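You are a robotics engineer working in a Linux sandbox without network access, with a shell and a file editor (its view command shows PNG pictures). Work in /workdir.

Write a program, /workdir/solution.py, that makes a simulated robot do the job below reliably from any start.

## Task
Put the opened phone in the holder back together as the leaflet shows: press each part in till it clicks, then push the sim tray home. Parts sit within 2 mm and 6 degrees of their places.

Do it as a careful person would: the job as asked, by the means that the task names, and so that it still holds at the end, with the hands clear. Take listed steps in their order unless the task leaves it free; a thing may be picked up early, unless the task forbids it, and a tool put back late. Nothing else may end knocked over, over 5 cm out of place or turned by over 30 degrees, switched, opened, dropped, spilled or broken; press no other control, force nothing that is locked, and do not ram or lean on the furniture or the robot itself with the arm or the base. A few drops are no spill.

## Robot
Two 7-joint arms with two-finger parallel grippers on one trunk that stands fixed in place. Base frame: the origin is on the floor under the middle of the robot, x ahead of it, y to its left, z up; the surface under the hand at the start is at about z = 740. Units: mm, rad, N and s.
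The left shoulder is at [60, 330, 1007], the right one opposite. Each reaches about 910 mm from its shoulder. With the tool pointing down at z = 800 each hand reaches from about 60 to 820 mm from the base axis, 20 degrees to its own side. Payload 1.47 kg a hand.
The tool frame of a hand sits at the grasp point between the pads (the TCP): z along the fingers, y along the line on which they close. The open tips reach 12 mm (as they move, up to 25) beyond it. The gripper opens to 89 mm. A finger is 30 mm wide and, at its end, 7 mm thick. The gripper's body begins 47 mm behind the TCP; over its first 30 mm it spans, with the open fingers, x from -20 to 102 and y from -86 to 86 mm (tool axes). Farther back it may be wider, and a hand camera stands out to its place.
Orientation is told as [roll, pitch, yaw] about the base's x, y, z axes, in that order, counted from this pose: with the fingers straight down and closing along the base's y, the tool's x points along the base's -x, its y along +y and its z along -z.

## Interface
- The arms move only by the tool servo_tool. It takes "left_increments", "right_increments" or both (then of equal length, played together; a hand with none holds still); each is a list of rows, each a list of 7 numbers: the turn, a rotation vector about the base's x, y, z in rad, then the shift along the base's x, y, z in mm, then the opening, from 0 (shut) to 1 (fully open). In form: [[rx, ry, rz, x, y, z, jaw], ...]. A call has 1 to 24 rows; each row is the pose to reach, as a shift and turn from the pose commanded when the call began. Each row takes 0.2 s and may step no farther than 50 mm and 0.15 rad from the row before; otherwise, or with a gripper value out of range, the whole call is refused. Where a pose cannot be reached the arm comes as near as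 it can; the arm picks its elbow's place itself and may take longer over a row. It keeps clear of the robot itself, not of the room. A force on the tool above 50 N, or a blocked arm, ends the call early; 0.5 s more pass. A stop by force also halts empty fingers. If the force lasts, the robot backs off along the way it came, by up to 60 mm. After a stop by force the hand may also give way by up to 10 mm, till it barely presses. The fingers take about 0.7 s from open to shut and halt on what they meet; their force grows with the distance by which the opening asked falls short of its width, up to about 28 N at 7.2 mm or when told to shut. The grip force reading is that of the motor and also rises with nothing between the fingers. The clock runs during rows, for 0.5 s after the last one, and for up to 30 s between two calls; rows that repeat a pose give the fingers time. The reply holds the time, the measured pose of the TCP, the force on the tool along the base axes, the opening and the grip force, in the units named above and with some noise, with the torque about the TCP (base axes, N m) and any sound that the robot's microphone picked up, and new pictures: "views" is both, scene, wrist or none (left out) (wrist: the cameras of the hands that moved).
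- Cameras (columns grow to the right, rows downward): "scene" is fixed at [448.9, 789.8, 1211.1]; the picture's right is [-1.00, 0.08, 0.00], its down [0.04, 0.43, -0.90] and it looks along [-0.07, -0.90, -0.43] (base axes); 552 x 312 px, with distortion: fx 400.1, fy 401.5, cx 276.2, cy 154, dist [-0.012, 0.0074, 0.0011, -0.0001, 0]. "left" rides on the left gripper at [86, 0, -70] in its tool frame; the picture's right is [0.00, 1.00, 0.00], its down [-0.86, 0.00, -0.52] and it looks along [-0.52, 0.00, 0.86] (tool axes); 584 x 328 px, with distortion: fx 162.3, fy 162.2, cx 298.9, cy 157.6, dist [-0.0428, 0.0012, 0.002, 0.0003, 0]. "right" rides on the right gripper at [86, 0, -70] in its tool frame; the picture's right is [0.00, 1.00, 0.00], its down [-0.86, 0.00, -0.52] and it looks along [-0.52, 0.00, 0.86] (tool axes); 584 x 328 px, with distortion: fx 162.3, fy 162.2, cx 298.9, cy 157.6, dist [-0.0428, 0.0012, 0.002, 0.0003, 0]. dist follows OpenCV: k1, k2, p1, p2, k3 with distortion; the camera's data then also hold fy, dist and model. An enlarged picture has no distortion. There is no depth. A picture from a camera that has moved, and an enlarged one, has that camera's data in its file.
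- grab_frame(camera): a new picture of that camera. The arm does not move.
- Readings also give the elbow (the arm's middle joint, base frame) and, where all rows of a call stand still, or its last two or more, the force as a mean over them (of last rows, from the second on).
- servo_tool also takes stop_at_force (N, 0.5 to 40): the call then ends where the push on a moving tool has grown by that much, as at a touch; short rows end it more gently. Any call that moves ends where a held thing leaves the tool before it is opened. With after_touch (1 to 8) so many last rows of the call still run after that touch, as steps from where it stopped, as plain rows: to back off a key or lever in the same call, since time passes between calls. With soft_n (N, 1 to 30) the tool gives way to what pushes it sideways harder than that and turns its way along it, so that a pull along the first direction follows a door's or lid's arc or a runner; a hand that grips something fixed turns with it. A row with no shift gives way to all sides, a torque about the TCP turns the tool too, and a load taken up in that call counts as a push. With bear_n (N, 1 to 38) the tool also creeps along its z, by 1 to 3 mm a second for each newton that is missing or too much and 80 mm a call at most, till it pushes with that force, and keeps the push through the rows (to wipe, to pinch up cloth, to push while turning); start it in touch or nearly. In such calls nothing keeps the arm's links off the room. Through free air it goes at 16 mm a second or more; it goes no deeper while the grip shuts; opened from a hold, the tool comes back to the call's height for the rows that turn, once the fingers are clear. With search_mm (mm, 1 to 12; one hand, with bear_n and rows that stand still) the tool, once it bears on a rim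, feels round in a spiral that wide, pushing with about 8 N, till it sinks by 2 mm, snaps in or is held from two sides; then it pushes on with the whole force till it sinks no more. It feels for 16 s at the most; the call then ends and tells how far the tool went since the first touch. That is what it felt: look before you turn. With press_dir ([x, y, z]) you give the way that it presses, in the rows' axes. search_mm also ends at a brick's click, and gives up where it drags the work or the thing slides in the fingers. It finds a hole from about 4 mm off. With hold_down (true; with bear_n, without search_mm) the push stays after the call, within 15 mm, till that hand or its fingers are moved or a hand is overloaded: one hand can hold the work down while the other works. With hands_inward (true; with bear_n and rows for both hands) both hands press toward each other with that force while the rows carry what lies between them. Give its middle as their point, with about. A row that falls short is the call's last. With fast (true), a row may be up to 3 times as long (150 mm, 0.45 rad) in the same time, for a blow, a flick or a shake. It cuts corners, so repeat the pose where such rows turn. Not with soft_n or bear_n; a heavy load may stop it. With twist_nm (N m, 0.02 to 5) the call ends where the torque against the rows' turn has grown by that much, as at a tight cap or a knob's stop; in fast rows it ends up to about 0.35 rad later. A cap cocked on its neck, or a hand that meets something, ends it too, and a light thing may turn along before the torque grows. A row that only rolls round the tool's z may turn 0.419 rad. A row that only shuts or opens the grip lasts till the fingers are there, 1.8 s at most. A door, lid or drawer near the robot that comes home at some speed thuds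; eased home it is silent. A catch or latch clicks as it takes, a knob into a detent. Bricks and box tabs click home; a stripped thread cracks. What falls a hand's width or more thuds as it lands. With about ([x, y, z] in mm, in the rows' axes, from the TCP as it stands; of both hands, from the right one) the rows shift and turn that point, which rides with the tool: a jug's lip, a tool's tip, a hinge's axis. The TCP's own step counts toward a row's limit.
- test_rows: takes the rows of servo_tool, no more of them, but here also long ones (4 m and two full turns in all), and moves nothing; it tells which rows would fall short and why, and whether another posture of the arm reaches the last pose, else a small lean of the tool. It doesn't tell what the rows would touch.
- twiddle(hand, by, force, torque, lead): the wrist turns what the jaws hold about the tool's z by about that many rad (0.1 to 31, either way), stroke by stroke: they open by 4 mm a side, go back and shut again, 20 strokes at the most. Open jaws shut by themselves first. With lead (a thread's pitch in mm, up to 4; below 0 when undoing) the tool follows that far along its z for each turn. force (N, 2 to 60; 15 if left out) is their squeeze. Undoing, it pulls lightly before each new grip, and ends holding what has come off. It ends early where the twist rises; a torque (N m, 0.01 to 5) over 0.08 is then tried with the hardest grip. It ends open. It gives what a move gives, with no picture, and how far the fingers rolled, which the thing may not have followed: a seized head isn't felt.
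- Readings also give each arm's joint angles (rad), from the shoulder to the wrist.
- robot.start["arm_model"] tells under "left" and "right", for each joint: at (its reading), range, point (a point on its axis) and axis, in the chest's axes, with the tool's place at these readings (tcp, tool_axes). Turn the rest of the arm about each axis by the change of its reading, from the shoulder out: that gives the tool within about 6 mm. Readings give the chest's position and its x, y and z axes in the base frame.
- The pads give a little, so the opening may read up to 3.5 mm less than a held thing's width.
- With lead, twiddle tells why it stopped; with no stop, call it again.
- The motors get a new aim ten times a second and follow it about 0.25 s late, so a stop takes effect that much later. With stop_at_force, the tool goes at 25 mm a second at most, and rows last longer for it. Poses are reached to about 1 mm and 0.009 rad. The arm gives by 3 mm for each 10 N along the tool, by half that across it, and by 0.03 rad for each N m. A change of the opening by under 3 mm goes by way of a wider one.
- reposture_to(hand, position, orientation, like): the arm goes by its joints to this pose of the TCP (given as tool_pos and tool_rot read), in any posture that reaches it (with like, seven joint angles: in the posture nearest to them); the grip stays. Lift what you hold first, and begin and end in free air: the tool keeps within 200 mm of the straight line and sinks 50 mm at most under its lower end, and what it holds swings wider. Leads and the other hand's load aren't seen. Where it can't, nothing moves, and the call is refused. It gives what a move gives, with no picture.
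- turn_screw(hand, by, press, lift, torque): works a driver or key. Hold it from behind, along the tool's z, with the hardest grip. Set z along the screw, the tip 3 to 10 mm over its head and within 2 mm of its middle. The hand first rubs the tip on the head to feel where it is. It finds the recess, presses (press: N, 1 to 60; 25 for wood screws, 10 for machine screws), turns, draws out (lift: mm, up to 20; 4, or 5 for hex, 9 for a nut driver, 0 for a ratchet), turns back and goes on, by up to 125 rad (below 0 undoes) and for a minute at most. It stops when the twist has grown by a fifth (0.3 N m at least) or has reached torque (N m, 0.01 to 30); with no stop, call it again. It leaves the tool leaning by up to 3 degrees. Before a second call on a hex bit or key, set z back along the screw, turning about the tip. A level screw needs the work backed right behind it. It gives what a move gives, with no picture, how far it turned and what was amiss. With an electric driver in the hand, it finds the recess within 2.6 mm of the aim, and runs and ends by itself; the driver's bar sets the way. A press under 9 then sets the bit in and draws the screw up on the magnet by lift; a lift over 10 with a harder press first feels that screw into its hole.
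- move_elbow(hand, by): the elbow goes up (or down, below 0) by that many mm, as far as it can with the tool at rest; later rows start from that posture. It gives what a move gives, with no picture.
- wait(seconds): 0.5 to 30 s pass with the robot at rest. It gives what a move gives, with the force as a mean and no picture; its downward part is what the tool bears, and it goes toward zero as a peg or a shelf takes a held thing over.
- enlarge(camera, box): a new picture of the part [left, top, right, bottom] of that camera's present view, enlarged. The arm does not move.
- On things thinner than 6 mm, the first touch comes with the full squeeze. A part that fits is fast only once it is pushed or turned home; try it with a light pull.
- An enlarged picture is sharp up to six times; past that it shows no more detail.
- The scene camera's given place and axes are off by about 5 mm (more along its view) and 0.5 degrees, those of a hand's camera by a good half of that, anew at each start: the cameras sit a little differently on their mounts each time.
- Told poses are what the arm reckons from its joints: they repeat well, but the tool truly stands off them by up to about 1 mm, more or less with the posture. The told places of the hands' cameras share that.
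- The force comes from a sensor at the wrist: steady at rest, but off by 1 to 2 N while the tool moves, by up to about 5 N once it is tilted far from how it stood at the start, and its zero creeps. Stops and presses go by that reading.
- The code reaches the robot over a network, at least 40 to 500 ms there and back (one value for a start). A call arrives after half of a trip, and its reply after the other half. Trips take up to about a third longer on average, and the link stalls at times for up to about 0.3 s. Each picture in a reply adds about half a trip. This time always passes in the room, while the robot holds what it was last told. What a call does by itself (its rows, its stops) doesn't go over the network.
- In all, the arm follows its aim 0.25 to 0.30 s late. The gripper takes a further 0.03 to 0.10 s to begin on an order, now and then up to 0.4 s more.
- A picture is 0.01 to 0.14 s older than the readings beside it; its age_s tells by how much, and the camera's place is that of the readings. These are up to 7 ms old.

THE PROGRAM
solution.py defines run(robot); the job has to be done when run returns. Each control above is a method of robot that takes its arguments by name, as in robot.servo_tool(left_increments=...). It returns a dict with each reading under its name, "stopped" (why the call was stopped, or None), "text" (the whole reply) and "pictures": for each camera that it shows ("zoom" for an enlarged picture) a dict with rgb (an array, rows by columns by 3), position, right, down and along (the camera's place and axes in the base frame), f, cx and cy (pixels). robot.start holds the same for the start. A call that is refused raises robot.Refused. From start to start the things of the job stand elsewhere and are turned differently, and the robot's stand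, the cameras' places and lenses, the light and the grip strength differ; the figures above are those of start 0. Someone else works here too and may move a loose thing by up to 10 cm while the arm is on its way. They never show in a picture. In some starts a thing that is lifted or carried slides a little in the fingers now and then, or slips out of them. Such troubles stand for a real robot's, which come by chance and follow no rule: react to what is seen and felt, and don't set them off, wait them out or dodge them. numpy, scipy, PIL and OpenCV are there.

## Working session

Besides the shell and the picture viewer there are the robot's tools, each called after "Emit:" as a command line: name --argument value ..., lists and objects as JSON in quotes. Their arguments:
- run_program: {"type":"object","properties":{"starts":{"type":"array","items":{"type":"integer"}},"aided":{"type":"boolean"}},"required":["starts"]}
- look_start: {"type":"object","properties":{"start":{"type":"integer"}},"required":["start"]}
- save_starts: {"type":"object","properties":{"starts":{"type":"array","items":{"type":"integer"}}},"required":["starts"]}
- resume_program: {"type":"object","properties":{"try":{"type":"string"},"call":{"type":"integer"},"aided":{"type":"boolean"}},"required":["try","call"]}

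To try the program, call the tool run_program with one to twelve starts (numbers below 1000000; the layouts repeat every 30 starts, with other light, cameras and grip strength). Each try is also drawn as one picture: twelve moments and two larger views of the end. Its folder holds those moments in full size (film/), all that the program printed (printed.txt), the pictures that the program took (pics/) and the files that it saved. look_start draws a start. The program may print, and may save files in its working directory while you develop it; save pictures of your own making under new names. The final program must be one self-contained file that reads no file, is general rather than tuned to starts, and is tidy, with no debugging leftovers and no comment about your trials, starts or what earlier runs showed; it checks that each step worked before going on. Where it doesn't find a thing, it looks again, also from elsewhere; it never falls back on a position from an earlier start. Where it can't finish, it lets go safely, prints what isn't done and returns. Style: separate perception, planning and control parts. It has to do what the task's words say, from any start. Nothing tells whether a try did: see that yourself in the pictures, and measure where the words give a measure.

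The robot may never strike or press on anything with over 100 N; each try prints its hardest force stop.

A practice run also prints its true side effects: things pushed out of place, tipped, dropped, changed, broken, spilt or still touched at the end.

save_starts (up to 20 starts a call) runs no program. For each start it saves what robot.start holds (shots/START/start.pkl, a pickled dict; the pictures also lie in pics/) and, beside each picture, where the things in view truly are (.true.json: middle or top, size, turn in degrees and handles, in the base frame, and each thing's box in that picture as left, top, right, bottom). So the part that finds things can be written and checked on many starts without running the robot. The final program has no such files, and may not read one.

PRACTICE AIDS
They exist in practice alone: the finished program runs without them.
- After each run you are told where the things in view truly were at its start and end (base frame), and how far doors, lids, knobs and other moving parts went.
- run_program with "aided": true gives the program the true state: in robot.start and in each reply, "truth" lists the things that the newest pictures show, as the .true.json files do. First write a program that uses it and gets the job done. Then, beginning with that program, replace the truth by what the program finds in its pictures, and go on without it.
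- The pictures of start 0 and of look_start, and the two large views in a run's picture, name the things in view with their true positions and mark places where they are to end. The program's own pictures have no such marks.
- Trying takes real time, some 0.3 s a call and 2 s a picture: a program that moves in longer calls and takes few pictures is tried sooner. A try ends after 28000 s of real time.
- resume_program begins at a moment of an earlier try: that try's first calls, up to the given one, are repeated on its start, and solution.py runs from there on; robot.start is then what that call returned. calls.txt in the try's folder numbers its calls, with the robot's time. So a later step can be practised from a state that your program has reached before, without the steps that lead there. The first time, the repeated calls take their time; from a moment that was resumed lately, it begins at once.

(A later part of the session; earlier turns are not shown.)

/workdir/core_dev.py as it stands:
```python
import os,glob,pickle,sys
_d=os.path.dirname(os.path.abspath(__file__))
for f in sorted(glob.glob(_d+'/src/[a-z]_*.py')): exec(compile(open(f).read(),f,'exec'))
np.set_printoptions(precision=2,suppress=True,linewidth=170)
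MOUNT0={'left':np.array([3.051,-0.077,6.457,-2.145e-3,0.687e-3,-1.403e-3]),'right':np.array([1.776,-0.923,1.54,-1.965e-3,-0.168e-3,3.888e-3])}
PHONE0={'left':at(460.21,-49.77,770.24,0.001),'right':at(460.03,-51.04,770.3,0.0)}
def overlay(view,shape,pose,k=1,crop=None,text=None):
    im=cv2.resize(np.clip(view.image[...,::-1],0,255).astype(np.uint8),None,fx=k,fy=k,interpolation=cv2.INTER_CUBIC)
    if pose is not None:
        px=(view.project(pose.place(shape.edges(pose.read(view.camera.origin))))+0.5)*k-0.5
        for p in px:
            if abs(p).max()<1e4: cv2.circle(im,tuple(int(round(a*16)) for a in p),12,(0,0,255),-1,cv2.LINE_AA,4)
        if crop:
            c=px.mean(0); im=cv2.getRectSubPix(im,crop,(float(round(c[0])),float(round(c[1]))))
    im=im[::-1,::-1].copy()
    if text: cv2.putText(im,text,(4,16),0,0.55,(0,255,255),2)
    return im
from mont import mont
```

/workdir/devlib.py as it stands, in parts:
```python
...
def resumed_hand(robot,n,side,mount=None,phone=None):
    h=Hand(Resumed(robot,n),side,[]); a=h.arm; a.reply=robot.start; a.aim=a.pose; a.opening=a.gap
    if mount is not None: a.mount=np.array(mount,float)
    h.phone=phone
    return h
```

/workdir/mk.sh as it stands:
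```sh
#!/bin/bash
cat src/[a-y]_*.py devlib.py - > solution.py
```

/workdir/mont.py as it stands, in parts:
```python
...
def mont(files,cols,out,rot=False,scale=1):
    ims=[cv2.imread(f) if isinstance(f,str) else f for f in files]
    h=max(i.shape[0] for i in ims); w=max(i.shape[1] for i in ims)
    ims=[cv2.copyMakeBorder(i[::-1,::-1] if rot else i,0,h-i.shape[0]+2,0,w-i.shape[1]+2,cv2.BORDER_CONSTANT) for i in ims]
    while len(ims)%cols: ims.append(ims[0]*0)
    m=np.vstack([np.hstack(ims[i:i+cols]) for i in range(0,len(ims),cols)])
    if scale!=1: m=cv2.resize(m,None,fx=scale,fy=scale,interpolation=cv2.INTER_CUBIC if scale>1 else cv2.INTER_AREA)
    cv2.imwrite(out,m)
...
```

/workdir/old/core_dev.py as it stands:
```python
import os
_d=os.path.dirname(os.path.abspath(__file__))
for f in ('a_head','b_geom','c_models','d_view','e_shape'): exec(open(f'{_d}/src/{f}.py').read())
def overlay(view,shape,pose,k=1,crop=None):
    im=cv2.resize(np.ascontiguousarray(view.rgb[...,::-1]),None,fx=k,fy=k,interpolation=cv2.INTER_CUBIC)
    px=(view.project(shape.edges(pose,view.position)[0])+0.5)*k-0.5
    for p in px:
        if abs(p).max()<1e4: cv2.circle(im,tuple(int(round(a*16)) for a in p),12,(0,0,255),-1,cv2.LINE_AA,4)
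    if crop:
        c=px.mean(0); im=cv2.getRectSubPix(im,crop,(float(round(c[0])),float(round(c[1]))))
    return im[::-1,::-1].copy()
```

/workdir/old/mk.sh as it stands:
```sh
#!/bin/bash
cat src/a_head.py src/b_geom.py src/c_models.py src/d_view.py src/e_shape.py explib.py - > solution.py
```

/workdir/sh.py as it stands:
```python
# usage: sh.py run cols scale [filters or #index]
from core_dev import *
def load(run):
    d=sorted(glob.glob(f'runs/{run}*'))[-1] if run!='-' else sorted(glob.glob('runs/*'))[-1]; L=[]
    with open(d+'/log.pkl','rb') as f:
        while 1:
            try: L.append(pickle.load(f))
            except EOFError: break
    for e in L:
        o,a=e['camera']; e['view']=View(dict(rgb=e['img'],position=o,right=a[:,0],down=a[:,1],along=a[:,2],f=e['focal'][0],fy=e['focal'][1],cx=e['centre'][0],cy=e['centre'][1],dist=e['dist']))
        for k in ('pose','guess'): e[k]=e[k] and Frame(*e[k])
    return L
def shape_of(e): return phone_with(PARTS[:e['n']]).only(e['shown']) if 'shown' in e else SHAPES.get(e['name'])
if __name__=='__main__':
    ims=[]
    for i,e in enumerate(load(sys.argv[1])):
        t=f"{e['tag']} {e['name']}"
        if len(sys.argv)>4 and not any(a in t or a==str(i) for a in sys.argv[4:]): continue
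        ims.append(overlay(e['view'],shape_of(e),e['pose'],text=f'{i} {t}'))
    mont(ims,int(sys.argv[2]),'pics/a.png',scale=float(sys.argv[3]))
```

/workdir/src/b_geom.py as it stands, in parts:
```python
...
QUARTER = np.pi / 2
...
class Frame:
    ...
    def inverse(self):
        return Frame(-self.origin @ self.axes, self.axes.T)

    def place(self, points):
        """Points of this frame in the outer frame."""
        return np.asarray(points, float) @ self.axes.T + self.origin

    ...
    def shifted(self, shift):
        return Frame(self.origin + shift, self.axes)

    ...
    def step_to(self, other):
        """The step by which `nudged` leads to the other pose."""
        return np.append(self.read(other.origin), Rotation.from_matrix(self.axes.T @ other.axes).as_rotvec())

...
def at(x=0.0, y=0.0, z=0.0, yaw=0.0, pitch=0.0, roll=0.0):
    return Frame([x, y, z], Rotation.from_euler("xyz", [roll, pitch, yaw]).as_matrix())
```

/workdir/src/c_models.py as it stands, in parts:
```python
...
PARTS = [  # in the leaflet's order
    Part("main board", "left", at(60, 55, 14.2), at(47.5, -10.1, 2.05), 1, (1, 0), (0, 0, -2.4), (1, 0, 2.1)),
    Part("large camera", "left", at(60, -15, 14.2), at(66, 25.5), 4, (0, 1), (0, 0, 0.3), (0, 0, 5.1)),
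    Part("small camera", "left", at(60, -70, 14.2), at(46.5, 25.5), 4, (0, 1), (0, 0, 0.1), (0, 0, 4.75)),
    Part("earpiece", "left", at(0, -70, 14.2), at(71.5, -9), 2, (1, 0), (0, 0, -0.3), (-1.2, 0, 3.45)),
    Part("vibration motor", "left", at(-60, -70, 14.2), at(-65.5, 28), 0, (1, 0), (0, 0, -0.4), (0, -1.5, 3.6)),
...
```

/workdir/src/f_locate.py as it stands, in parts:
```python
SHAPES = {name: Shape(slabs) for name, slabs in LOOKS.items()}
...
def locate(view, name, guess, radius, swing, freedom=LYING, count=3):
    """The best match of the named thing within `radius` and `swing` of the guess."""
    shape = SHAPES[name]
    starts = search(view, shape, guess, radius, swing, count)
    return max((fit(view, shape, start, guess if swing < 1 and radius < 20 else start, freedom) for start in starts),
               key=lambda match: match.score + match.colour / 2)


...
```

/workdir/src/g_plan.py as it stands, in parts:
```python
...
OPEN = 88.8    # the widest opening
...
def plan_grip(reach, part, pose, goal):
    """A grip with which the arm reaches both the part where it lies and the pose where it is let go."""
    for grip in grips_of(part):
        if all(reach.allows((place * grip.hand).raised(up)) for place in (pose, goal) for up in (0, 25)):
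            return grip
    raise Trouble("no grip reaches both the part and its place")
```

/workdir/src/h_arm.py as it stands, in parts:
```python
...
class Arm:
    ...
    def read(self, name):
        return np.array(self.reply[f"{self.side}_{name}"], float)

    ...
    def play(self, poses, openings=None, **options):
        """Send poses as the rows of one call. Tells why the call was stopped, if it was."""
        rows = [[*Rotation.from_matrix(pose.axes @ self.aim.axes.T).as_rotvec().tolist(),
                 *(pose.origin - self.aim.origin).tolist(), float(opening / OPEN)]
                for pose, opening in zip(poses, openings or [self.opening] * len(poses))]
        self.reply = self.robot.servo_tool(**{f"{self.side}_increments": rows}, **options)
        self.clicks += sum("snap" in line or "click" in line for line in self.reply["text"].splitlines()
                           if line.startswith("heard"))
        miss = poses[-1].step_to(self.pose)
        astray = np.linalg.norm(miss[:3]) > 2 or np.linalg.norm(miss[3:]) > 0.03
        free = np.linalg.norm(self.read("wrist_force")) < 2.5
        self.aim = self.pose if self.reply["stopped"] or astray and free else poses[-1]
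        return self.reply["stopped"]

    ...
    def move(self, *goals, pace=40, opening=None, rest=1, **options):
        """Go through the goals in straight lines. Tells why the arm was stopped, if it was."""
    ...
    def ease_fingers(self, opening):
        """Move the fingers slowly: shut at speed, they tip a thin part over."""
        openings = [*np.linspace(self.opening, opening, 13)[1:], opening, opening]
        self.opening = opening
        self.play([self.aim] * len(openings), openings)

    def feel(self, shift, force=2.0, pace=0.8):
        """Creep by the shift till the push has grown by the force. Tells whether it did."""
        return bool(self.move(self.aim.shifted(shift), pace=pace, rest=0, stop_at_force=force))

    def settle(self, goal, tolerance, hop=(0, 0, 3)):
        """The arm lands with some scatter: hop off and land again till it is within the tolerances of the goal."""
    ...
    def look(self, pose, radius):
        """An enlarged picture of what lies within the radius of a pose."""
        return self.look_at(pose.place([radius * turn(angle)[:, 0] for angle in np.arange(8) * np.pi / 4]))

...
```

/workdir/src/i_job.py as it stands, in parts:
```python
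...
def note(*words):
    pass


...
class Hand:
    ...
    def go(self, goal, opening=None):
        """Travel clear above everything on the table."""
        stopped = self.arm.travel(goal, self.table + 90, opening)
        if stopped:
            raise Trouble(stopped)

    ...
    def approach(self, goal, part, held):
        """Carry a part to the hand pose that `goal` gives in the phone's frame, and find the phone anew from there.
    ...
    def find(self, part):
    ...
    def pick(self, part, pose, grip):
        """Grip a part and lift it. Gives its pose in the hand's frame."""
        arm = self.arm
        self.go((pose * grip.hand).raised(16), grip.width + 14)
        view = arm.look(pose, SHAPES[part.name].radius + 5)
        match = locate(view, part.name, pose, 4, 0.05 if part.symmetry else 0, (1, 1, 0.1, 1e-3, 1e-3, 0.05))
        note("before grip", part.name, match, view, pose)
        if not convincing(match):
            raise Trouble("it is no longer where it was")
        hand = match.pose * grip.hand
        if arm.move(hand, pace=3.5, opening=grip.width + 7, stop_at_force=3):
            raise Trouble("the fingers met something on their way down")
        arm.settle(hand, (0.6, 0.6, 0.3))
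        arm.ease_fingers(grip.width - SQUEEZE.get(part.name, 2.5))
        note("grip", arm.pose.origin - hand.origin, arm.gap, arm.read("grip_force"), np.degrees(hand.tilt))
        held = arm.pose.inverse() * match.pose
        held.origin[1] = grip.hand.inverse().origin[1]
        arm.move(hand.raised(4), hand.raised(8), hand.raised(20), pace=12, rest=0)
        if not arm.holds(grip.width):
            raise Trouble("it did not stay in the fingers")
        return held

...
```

```bash
cd /workdir
./mk.sh <<'E'
def run(robot):
    h=resumed_hand(robot,0,'right',[1.776,-0.923,1.54,-1.965e-3,-0.168e-3,3.888e-3],at(460.03,-51.04,770.3,0.0)); a=h.arm
    h.fitted+=PARTS[:-1]
    part=PARTS[-1]._replace(hold=(0,-18,-6))
    pose=h.find(part)
    mouth=part.seat*at(0,-27.4)
    grip=plan_grip(a.reach,part,pose,h.phone*mouth)
    held=h.pick(part,pose,grip)
    def see():
        g=a.pose*held; v=a.look(g,18); m=locate(v,part.name,g,3,0,(1,1,.05,.2,.2,.05)); note('in hand',part.name,m,v,g); return a.pose.inverse()*m.pose
    held=see()
    h.approach(mouth*at(0,-8)*held.inverse(),part,held)
    h.phone=at(*h.phone.origin[:2],770.3,h.phone.yaw)
    def where(t): print(t,(h.phone*mouth).step_to(a.pose*held)*[1,1,1,57.3,57.3,57.3],a.read('wrist_force'),a.gap,a.read('grip_force'))
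    for dz in (0,.5,-.5,1,-1):
        hand=h.phone*mouth*at(0,-3,dz)*held.inverse()
        a.move(hand,pace=4); a.settle(hand,(0.4,1,0.15),hop=(0,-3,0)); where('ready')
        t=a.feel([0,8,0],1.5); where('felt %s'%t)
        if not t: break
        a.move(a.aim.shifted([0,-3,0]),pace=4)
    else: return
    t=a.feel([0,10,0],4,1.5); where('deeper %s'%t)
    a.ease_fingers(23); g=a.pose*held
    a.move(a.aim.shifted([0,-6,0]),a.aim.shifted([0,-22,0]),pace=8)
    v=a.look(g,18); note('free',part.name,locate(v,part.name,g,3,0,(1,1,.05,.2,.2,.05)),v,g)
    edge=np.array([-15,0,-24.3])
    a.move(h.phone*at(47.55,-37.5-18,-2.5,-QUARTER)*at(*-edge),opening=0,pace=4,rest=4)
    for f in (3,5,8,12,18):
        t=a.feel([0,22,0],f,1.2); print(f,t,h.phone.read(a.pose.place(edge)),a.read('wrist_force'),[l for l in a.reply['text'].splitlines() if 'heard' in l])
        if a.clicks: break
    a.move(a.aim.shifted([0,-20,0]),pace=8)
    h.go(h.phone*at(47,-50,50,0.9))
    g=h.phone*part.seat; v=a.look(g,25); note('end',part.name,v,g)
E
```

```text
(no output)
```

Emit:
resume_program --try "runs/014_start0" --call 383 --aided true

```text
start 0: the program ran to its end; ended at 626 s after 40 calls; force stops 0; side effects: none; picture: runs/023_start0/film.png
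truly, at the start (base frame, mm): loaded sim tray middle [342.0, -291.0, 755.0], turned -69.0 degrees; green main board middle [481.0, 265.0, 755.0], turned -80.0 degrees; large silver camera middle [493.0, 196.0, 757.0], turned -80.0 degrees; small gold camera middle [503.0, 142.0, 756.0], turned -80.0 degrees; black earpiece middle [444.0, 131.0, 756.0], turned -80.0 degrees; blue charging board middle [363.0, 244.0, 756.0], turned -80.0 degrees; grey loudspeaker middle [375.0, 175.0, 756.0], turned -80.0 degrees; silver phone battery middle [480.0, -243.0, 756.0], turned -69.0 degrees; orange ribbon link middle [425.0, 235.0, 754.0], turned 10.0 degrees; black board shield middle [398.0, -274.0, 755.0], turned -69.0 degrees; teal back cover middle [468.0, -376.0, 759.0], turned -69.0 degrees; blue small parts mat middle [431.0, 200.0, 747.0], turned -80.0 degrees; opened teal phone middle [460.0, -50.0, 772.0], turned -90.0 degrees; blue large parts mat middle [450.0, -327.0, 750.0], turned -69.0 degrees; phone leaflet middle [788.0, 53.0, 873.0], turned -99.0 degrees
truly, at the end (base frame, mm): loaded sim tray middle [507.0, -73.0, 771.0], turned -90.0 degrees; teal back cover middle [460.0, -49.0, 774.0], turned -90.0 degrees; opened teal phone middle [460.0, -50.0, 772.0], turned -90.0 degrees; blue small parts mat middle [431.0, 200.0, 747.0], turned -80.0 degrees; blue large parts mat middle [450.0, -327.0, 750.0], turned -69.0 degrees; phone leaflet middle [788.0, 53.0, 873.0], turned -99.0 degrees
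survey right mat [ 449.6 -329.8  740.1 -159.3] s1.00 c0.87
inspect sim tray [ 1.4  1.   0.  -0.  -0.   0.3] s0.96 c1.00 #0
felt 14.05
before grip sim tray [-0.7 -0.   0.1 -0.  -0.  -0.3] s0.95 c1.00 #1
grip [ 0.41 -0.22  0.27] 14.80 7.8 0.04
in hand sim tray [-0.2 -0.3  0.  -1.   2.   0.4] s0.84 c1.00 #2
approach sim tray 0 0.41 [ 0.   0.4 -0.1  0.1 -0.  -0. ] s0.96 c0.87 #3
ready [ 0.41 -3.41 -0.19 -0.22 -0.03  0.12] [0.  0.2 0.2] 14.8 8.1
felt False [-0.07  4.49 -0.29 -0.22  0.09  0.23] [-0.4 -0.2 -0.1] 14.8 8.0
deeper False [ 0.06 15.09 -0.09 -0.22 -0.03  0.23] [-0.5 -0.6 -0.3] 14.8 7.8
free sim tray [ 0.6  0.9  0.  -6.7 -0.5 -0.2] s0.13 c0.72 #4
3 True [ 47.32 -36.69  -3.21] [-0.7 -1.3  0.4] []
5 True [ 47.46 -36.68  -3.37] [-0.2 -0.9  0. ] []
8 True [ 47.64 -36.71  -3.55] [ 0.3 -1.3  0.1] []
12 True [ 47.77 -36.68  -2.97] [ 0.  -1.3 -0.2] ['heard: pop']
18 True [ 48.04 -36.93  -2.96] [ 0.1 -1.8  0. ] []
end sim tray [507.6  -74.44 770.35  -0.04] #5
```

```bash
cd /workdir && python3 - <<'E'
import sys; sys.argv=['']
from sh import *
L=load('023')
mont([overlay(e['view'],SHAPES['sim tray'],e['pose'] or e['guess'],text=e['tag']) for e in L[4:6]]+[overlay(e['view'],None,None) for e in L[4:6]],2,'pics/a.png',scale=1.5)
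E
```

```text
(no output)
```

View /workdir/pics/a.png

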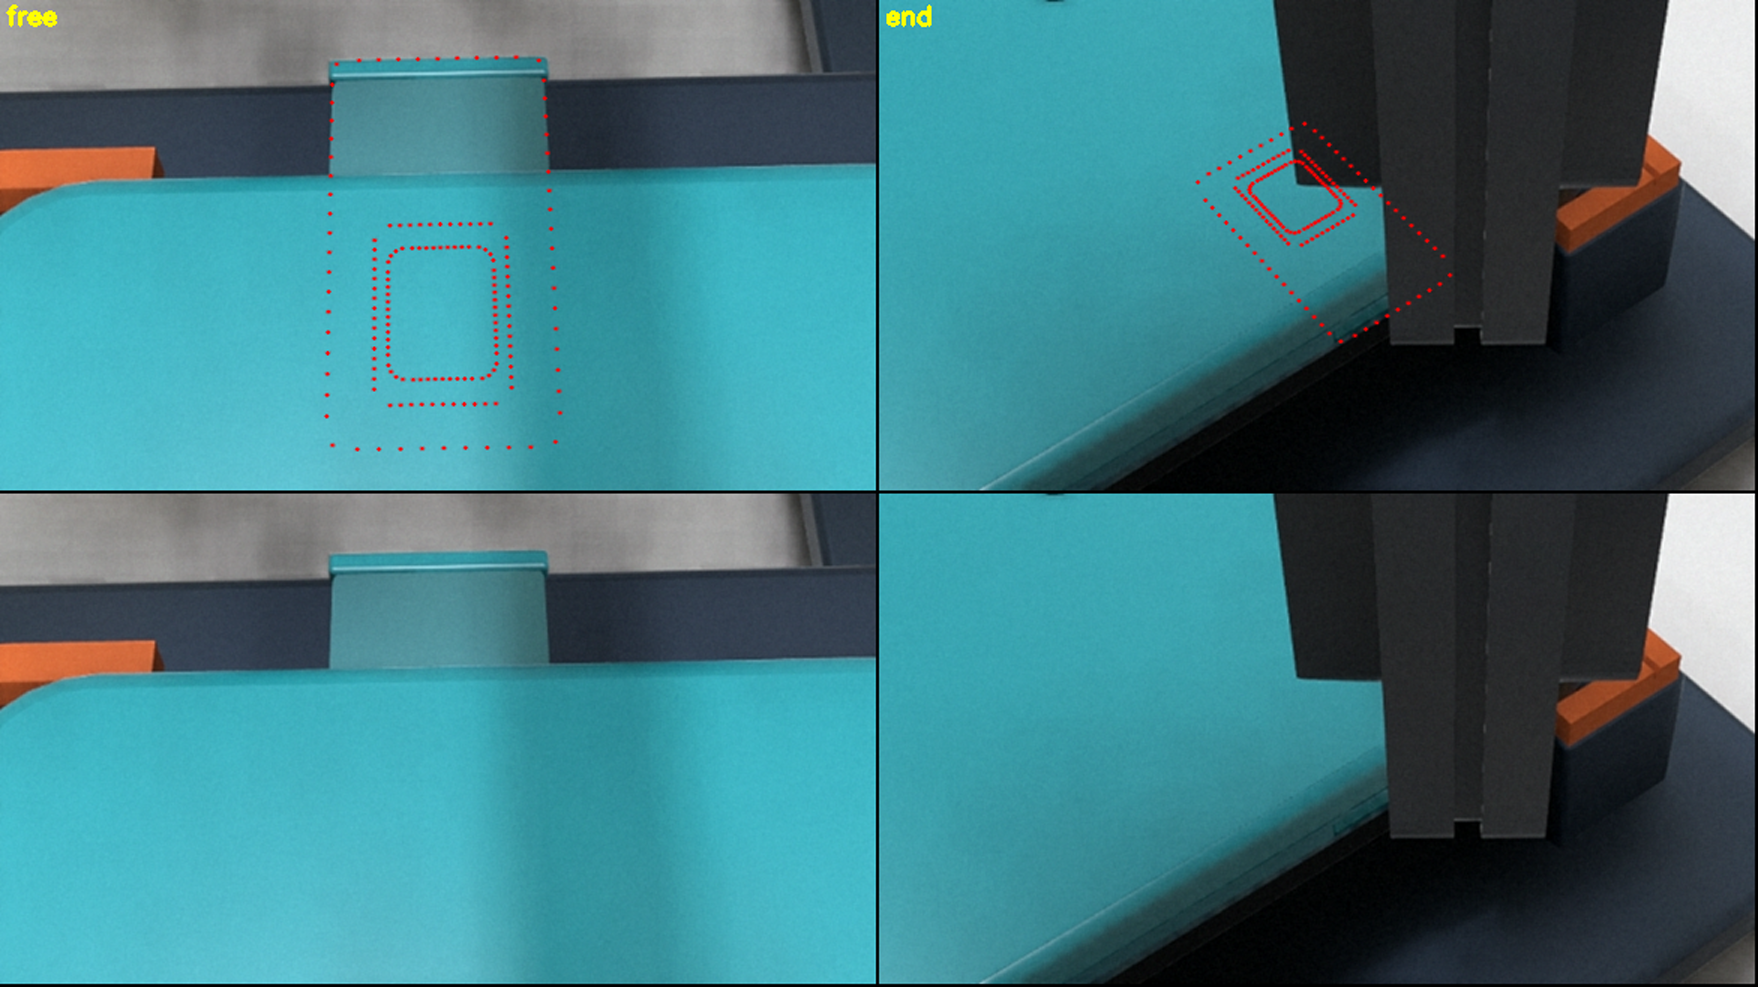

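```bash
cd /workdir && tail -16 runs/023_start0/calls.txt | tr '\n' ';'; python3 -c "
import json;d=json.load(open('shots/0/pics/000_right.true.json'));print([t for t in d['things'] if 'sim' in t['name'] or 'phone' in t['name']][:2])"
./mk.sh <<'E'
def run(robot):
    h=resumed_hand(robot,0,'right',[1.776,-0.923,1.54,-1.965e-3,-0.168e-3,3.888e-3],at(460.05,-50.6,770.3,0.0)); a=h.arm
    def truth():
        r=robot.grab_frame(camera='right'); T=r['truth']; T=T['things'] if isinstance(T,dict) else T
        return [(t['name'][-8:],t['centre']) for t in T if 'sim' in t['name'] or 'cover' in t['name']]
    print(h.phone.read(a.pose.origin),truth())
    C=np.array([-15,0,-24.3])
    a.move(h.phone*at(47.55,-37.5-18,0.2,-QUARTER)*at(pitch=0.4)*at(*-C),opening=0,pace=4,rest=4)
    for d,f in ((14,1.5),(8,1.5),(4,3),(4,5),(4,8)):
        t=a.feel([0,d,0],f,0.8); print(f,t,h.phone.read(a.pose.place(C)),a.read('wrist_force'),[l for l in a.reply['text'].splitlines() if 'heard' in l],truth())
        if a.clicks: break
    a.move(a.aim.shifted([0,-20,0]),pace=8)
    h.go(h.phone*at(47,-50,50,0.9),OPEN)
    g=h.phone*PARTS[-1].seat*at(0,-13); v=a.look(g,15); note('end','sim tray',v,g)
E
```

```text
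408 590.4 s servo_tool;409 593.3 s servo_tool;410 595.5 s servo_tool;411 599.5 s servo_tool;412 601.3 s servo_tool;413 601.5 s enlarge;414 603.5 s servo_tool;415 608.2 s servo_tool;416 609.7 s servo_tool;417 611.4 s servo_tool;418 613.5 s servo_tool;419 616.1 s servo_tool;420 617.7 s servo_tool;421 621.8 s servo_tool;422 626.0 s servo_tool;423 626.2 s enlarge;[{'name': 'loaded sim tray', 'centre': [342.0, -291.0, 755.0], 'size': [27.0, 15.0, 1.0], 'yaw': -69.0, 'tilt': 0, 'foot_top_z': [754.0, 755.0], 'box': [217, 51, 234, 66]}, {'name': 'silver phone battery', 'centre': [480.0, -243.0, 756.0], 'size': [58.0, 78.0, 4.0], 'yaw': -69.0, 'tilt': 0, 'foot_top_z': [754.0, 758.0], 'box': [239, 106, 278, 146]}]
```

Emit:
resume_program --try "runs/023_start0" --call 412 --aided true

```text
start 0: the program ran to its end; ended at 628 s after 16 calls; force stops 0; side effects: none; picture: runs/024_start0/film.png
truly, at the start (base frame, mm): loaded sim tray middle [342.0, -291.0, 755.0], turned -69.0 degrees; green main board middle [481.0, 265.0, 755.0], turned -80.0 degrees; large silver camera middle [493.0, 196.0, 757.0], turned -80.0 degrees; small gold camera middle [503.0, 142.0, 756.0], turned -80.0 degrees; black earpiece middle [444.0, 131.0, 756.0], turned -80.0 degrees; blue charging board middle [363.0, 244.0, 756.0], turned -80.0 degrees; grey loudspeaker middle [375.0, 175.0, 756.0], turned -80.0 degrees; silver phone battery middle [480.0, -243.0, 756.0], turned -69.0 degrees; orange ribbon link middle [425.0, 235.0, 754.0], turned 10.0 degrees; black board shield middle [398.0, -274.0, 755.0], turned -69.0 degrees; teal back cover middle [468.0, -376.0, 759.0], turned -69.0 degrees; blue small parts mat middle [431.0, 200.0, 747.0], turned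 -80.0 degrees; opened teal phone middle [460.0, -50.0, 772.0], turned -90.0 degrees; blue large parts mat middle [450.0, -327.0, 750.0], turned -69.0 degrees; phone leaflet middle [788.0, 53.0, 873.0], turned -99.0 degrees
truly, at the end (base frame, mm): loaded sim tray middle [507.0, -73.0, 771.0], turned -90.0 degrees; teal back cover middle [460.0, -50.0, 775.0], turned -90.0 degrees; opened teal phone middle [460.0, -50.0, 772.0], turned -90.0 degrees; blue small parts mat middle [431.0, 200.0, 747.0], turned -80.0 degrees; blue large parts mat middle [450.0, -327.0, 750.0], turned -69.0 degrees; phone leaflet middle [788.0, 53.0, 873.0], turned -99.0 degrees
[ 46.75 -76.6   18.8 ] [('sim tray', [508.0, -85.0, 771.0]), ('ck cover', [460.0, -50.0, 775.0])]
1.5 False [ 48.1  -41.2    0.28] [-0.3 -0.3  0.2] [] [('sim tray', [507.0, -77.0, 771.0]), ('ck cover', [460.0, -50.0, 775.0])]
1.5 True [ 47.9  -36.5    0.68] [-0.2 -1.1  0.4] [] [('ck cover', [460.0, -50.0, 775.0])]
3 True [ 48.   -36.5    0.68] [-0.4 -0.9  0. ] [] [('ck cover', [460.0, -50.0, 775.0])]
5 True [ 48.2  -36.45   0.61] [-0.6 -1.   0.3] [] [('ck cover', [460.0, -50.0, 775.0])]
8 False [ 48.16 -36.15   0.51] [-1.3 -7.8  1.7] [] [('ck cover', [460.0, -50.0, 775.0])]
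end sim tray [507.6  -87.4  770.35   0.  ] #0
```

```bash
cd /workdir && python3 - <<'E'
import sys; sys.argv=['']
from sh import *
L=load('024')
mont([overlay(e['view'],SHAPES['sim tray'],at(460.05,-50.6,770.3)*PARTS[-1].seat,text=e['tag']) for e in L]+[overlay(e['view'],None,None) for e in L],2,'pics/a.png',scale=1.5)
E
ls pics | head -80; ls runs/024_start0/film
```

```text
a.png
b.png
c.png
cal_left.png
cal_right.png
m0.png
m1.png
mleft.png
mright.png
00_549s.png
01_549s.png
02_578s.png
03_578s.png
04_578s.png
05_578s.png
06_611s.png
07_611s.png
08_611s.png
09_611s.png
10_628s.png
11_628s.png
```

View /workdir/pics/a.png

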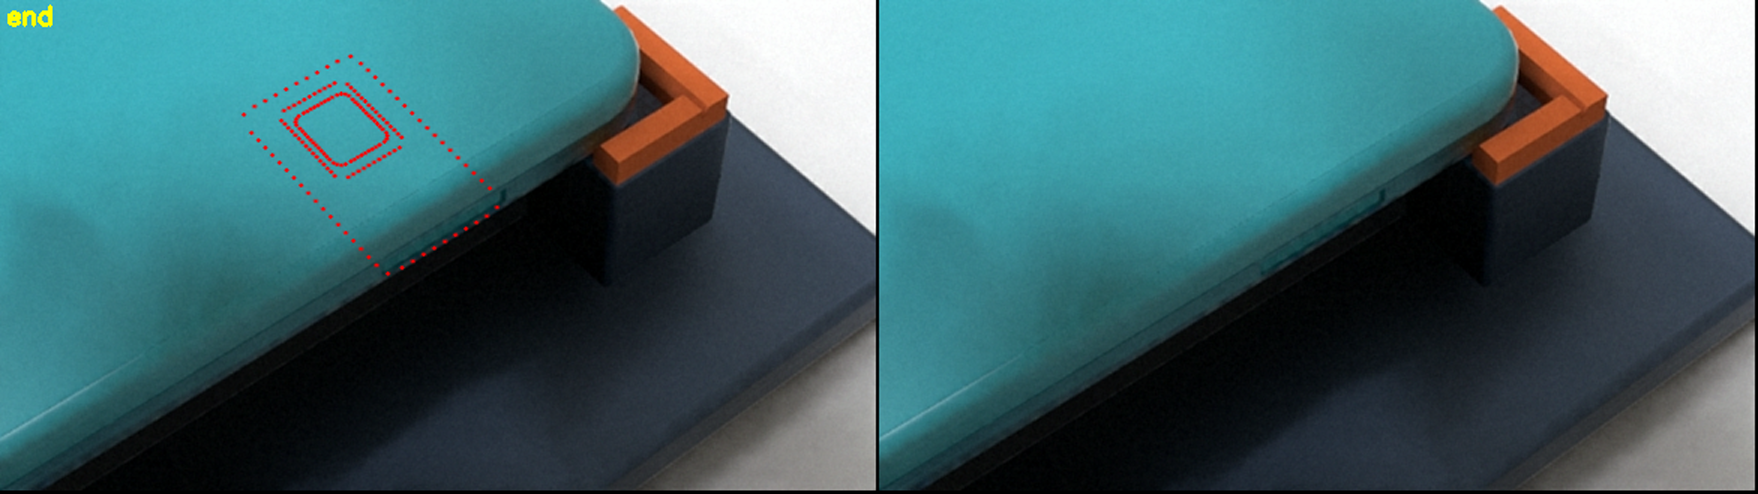

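```bash
cd /workdir && python3 -c "
import json,glob
for f in glob.glob('shots/0/pics/*.true.json'):
    d=json.load(open(f));print(d.keys(),[t for t in d['things'] if 'opened' in t['name'] or 'cover' in t['name']][:2]);break"
./mk.sh <<'E'
def run(robot):
    h=resumed_hand(robot,0,'right',[1.776,-0.923,1.54,-1.965e-3,-0.168e-3,3.888e-3],at(460.05,-50.6,770.3,0.0)); a=h.arm
    C=np.array([-15,0,-24.3])
    def probe(u,z,lean,F):
        a.move(h.phone*at(u,-37.5-18,z,-QUARTER)*at(pitch=lean)*at(*-C),opening=0,pace=8,rest=4)
        a.move(a.aim.shifted([0,14,0]),pace=4)
        for f in F:
            t=a.feel([0,7,0],f,0.6); print(u,z,lean,f,t,h.phone.read(a.pose.place(C)),a.read('wrist_force'),[l for l in a.reply['text'].splitlines() if 'heard' in l])
        a.move(a.aim.shifted([0,-18,0]),pace=8)
    probe(47.55,0.7,0.4,(1.5,))
    probe(20,0.7,0.4,(1.5,)); probe(20,0.7,0.75,(1.5,)); probe(20,-1.2,0.4,(1.5,)); probe(20,3,0.4,(1.5,)); probe(20,-3,0,(1.5,))
    probe(47.55,0.7,0.75,(1.5,4,8,14))
    r=robot.grab_frame(camera='right')
E
```

```text
dict_keys(['time_s', 'things']) [{'name': 'teal back cover', 'centre': [468.0, -376.0, 759.0], 'size': [75.0, 158.0, 4.0], 'yaw': -69.0, 'tilt': 0, 'foot_top_z': [757.0, 761.0], 'box': [212, 116, 267, 133]}, {'name': 'opened teal phone', 'centre': [460.0, -50.0, 772.0], 'size': [75.0, 158.0, 7.0], 'yaw': -90.0, 'tilt': 0, 'foot_top_z': [768.0, 775.0], 'box': [208, 160, 278, 180]}]
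```

Emit:
resume_program --try "runs/023_start0" --call 412 --aided true

```text
start 0: the program ran to its end; ended at 667 s after 32 calls; force stops 0; side effects: none; picture: runs/025_start0/film.png
truly, at the start (base frame, mm): loaded sim tray middle [342.0, -291.0, 755.0], turned -69.0 degrees; green main board middle [481.0, 265.0, 755.0], turned -80.0 degrees; large silver camera middle [493.0, 196.0, 757.0], turned -80.0 degrees; small gold camera middle [503.0, 142.0, 756.0], turned -80.0 degrees; black earpiece middle [444.0, 131.0, 756.0], turned -80.0 degrees; blue charging board middle [363.0, 244.0, 756.0], turned -80.0 degrees; grey loudspeaker middle [375.0, 175.0, 756.0], turned -80.0 degrees; silver phone battery middle [480.0, -243.0, 756.0], turned -69.0 degrees; orange ribbon link middle [425.0, 235.0, 754.0], turned 10.0 degrees; black board shield middle [398.0, -274.0, 755.0], turned -69.0 degrees; teal back cover middle [468.0, -376.0, 759.0], turned -69.0 degrees; blue small parts mat middle [431.0, 200.0, 747.0], turned -80.0 degrees; opened teal phone middle [460.0, -50.0, 772.0], turned -90.0 degrees; blue large parts mat middle [450.0, -327.0, 750.0], turned -69.0 degrees; phone leaflet middle [788.0, 53.0, 873.0], turned -99.0 degrees
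truly, at the end (base frame, mm): teal back cover middle [460.0, -50.0, 775.0], turned -90.0 degrees; opened teal phone middle [460.0, -50.0, 772.0], turned -90.0 degrees; blue small parts mat middle [431.0, 200.0, 747.0], turned -80.0 degrees; blue large parts mat middle [450.0, -327.0, 750.0], turned -69.0 degrees; phone leaflet middle [788.0, 53.0, 873.0], turned -99.0 degrees
47.55 0.7 0.4 1.5 True [ 47.66 -36.57   0.83] [-0.2 -0.7  0.1] []
20 0.7 0.4 1.5 True [ 20.26 -36.77   0.73] [-0.6 -0.5  0.1] []
20 0.7 0.75 1.5 True [ 20.48 -36.91   0.68] [-0.4 -0.2  0. ] []
20 -1.2 0.4 1.5 True [ 19.68 -36.87  -1.17] [-0.3 -0.5  0.3] []
20 3 0.4 1.5 True [ 19.73 -36.8    2.48] [-0.6  0.   0.2] []
20 -3 0 1.5 True [ 20.27 -36.75  -2.47] [-0.4 -0.6  0. ] []
47.55 0.7 0.75 1.5 True [ 46.87 -36.27   0.12] [-0.6 -1.   0.1] []
47.55 0.7 0.75 4 True [ 46.87 -36.27   0.12] [-0.4 -0.7 -0.2] []
47.55 0.7 0.75 8 True [ 46.97 -36.27   0.12] [-0.8 -1.3  0.1] []
47.55 0.7 0.75 14 True [ 47.26 -36.31   0.05] [-0.7 -1.8  0.3] []
```

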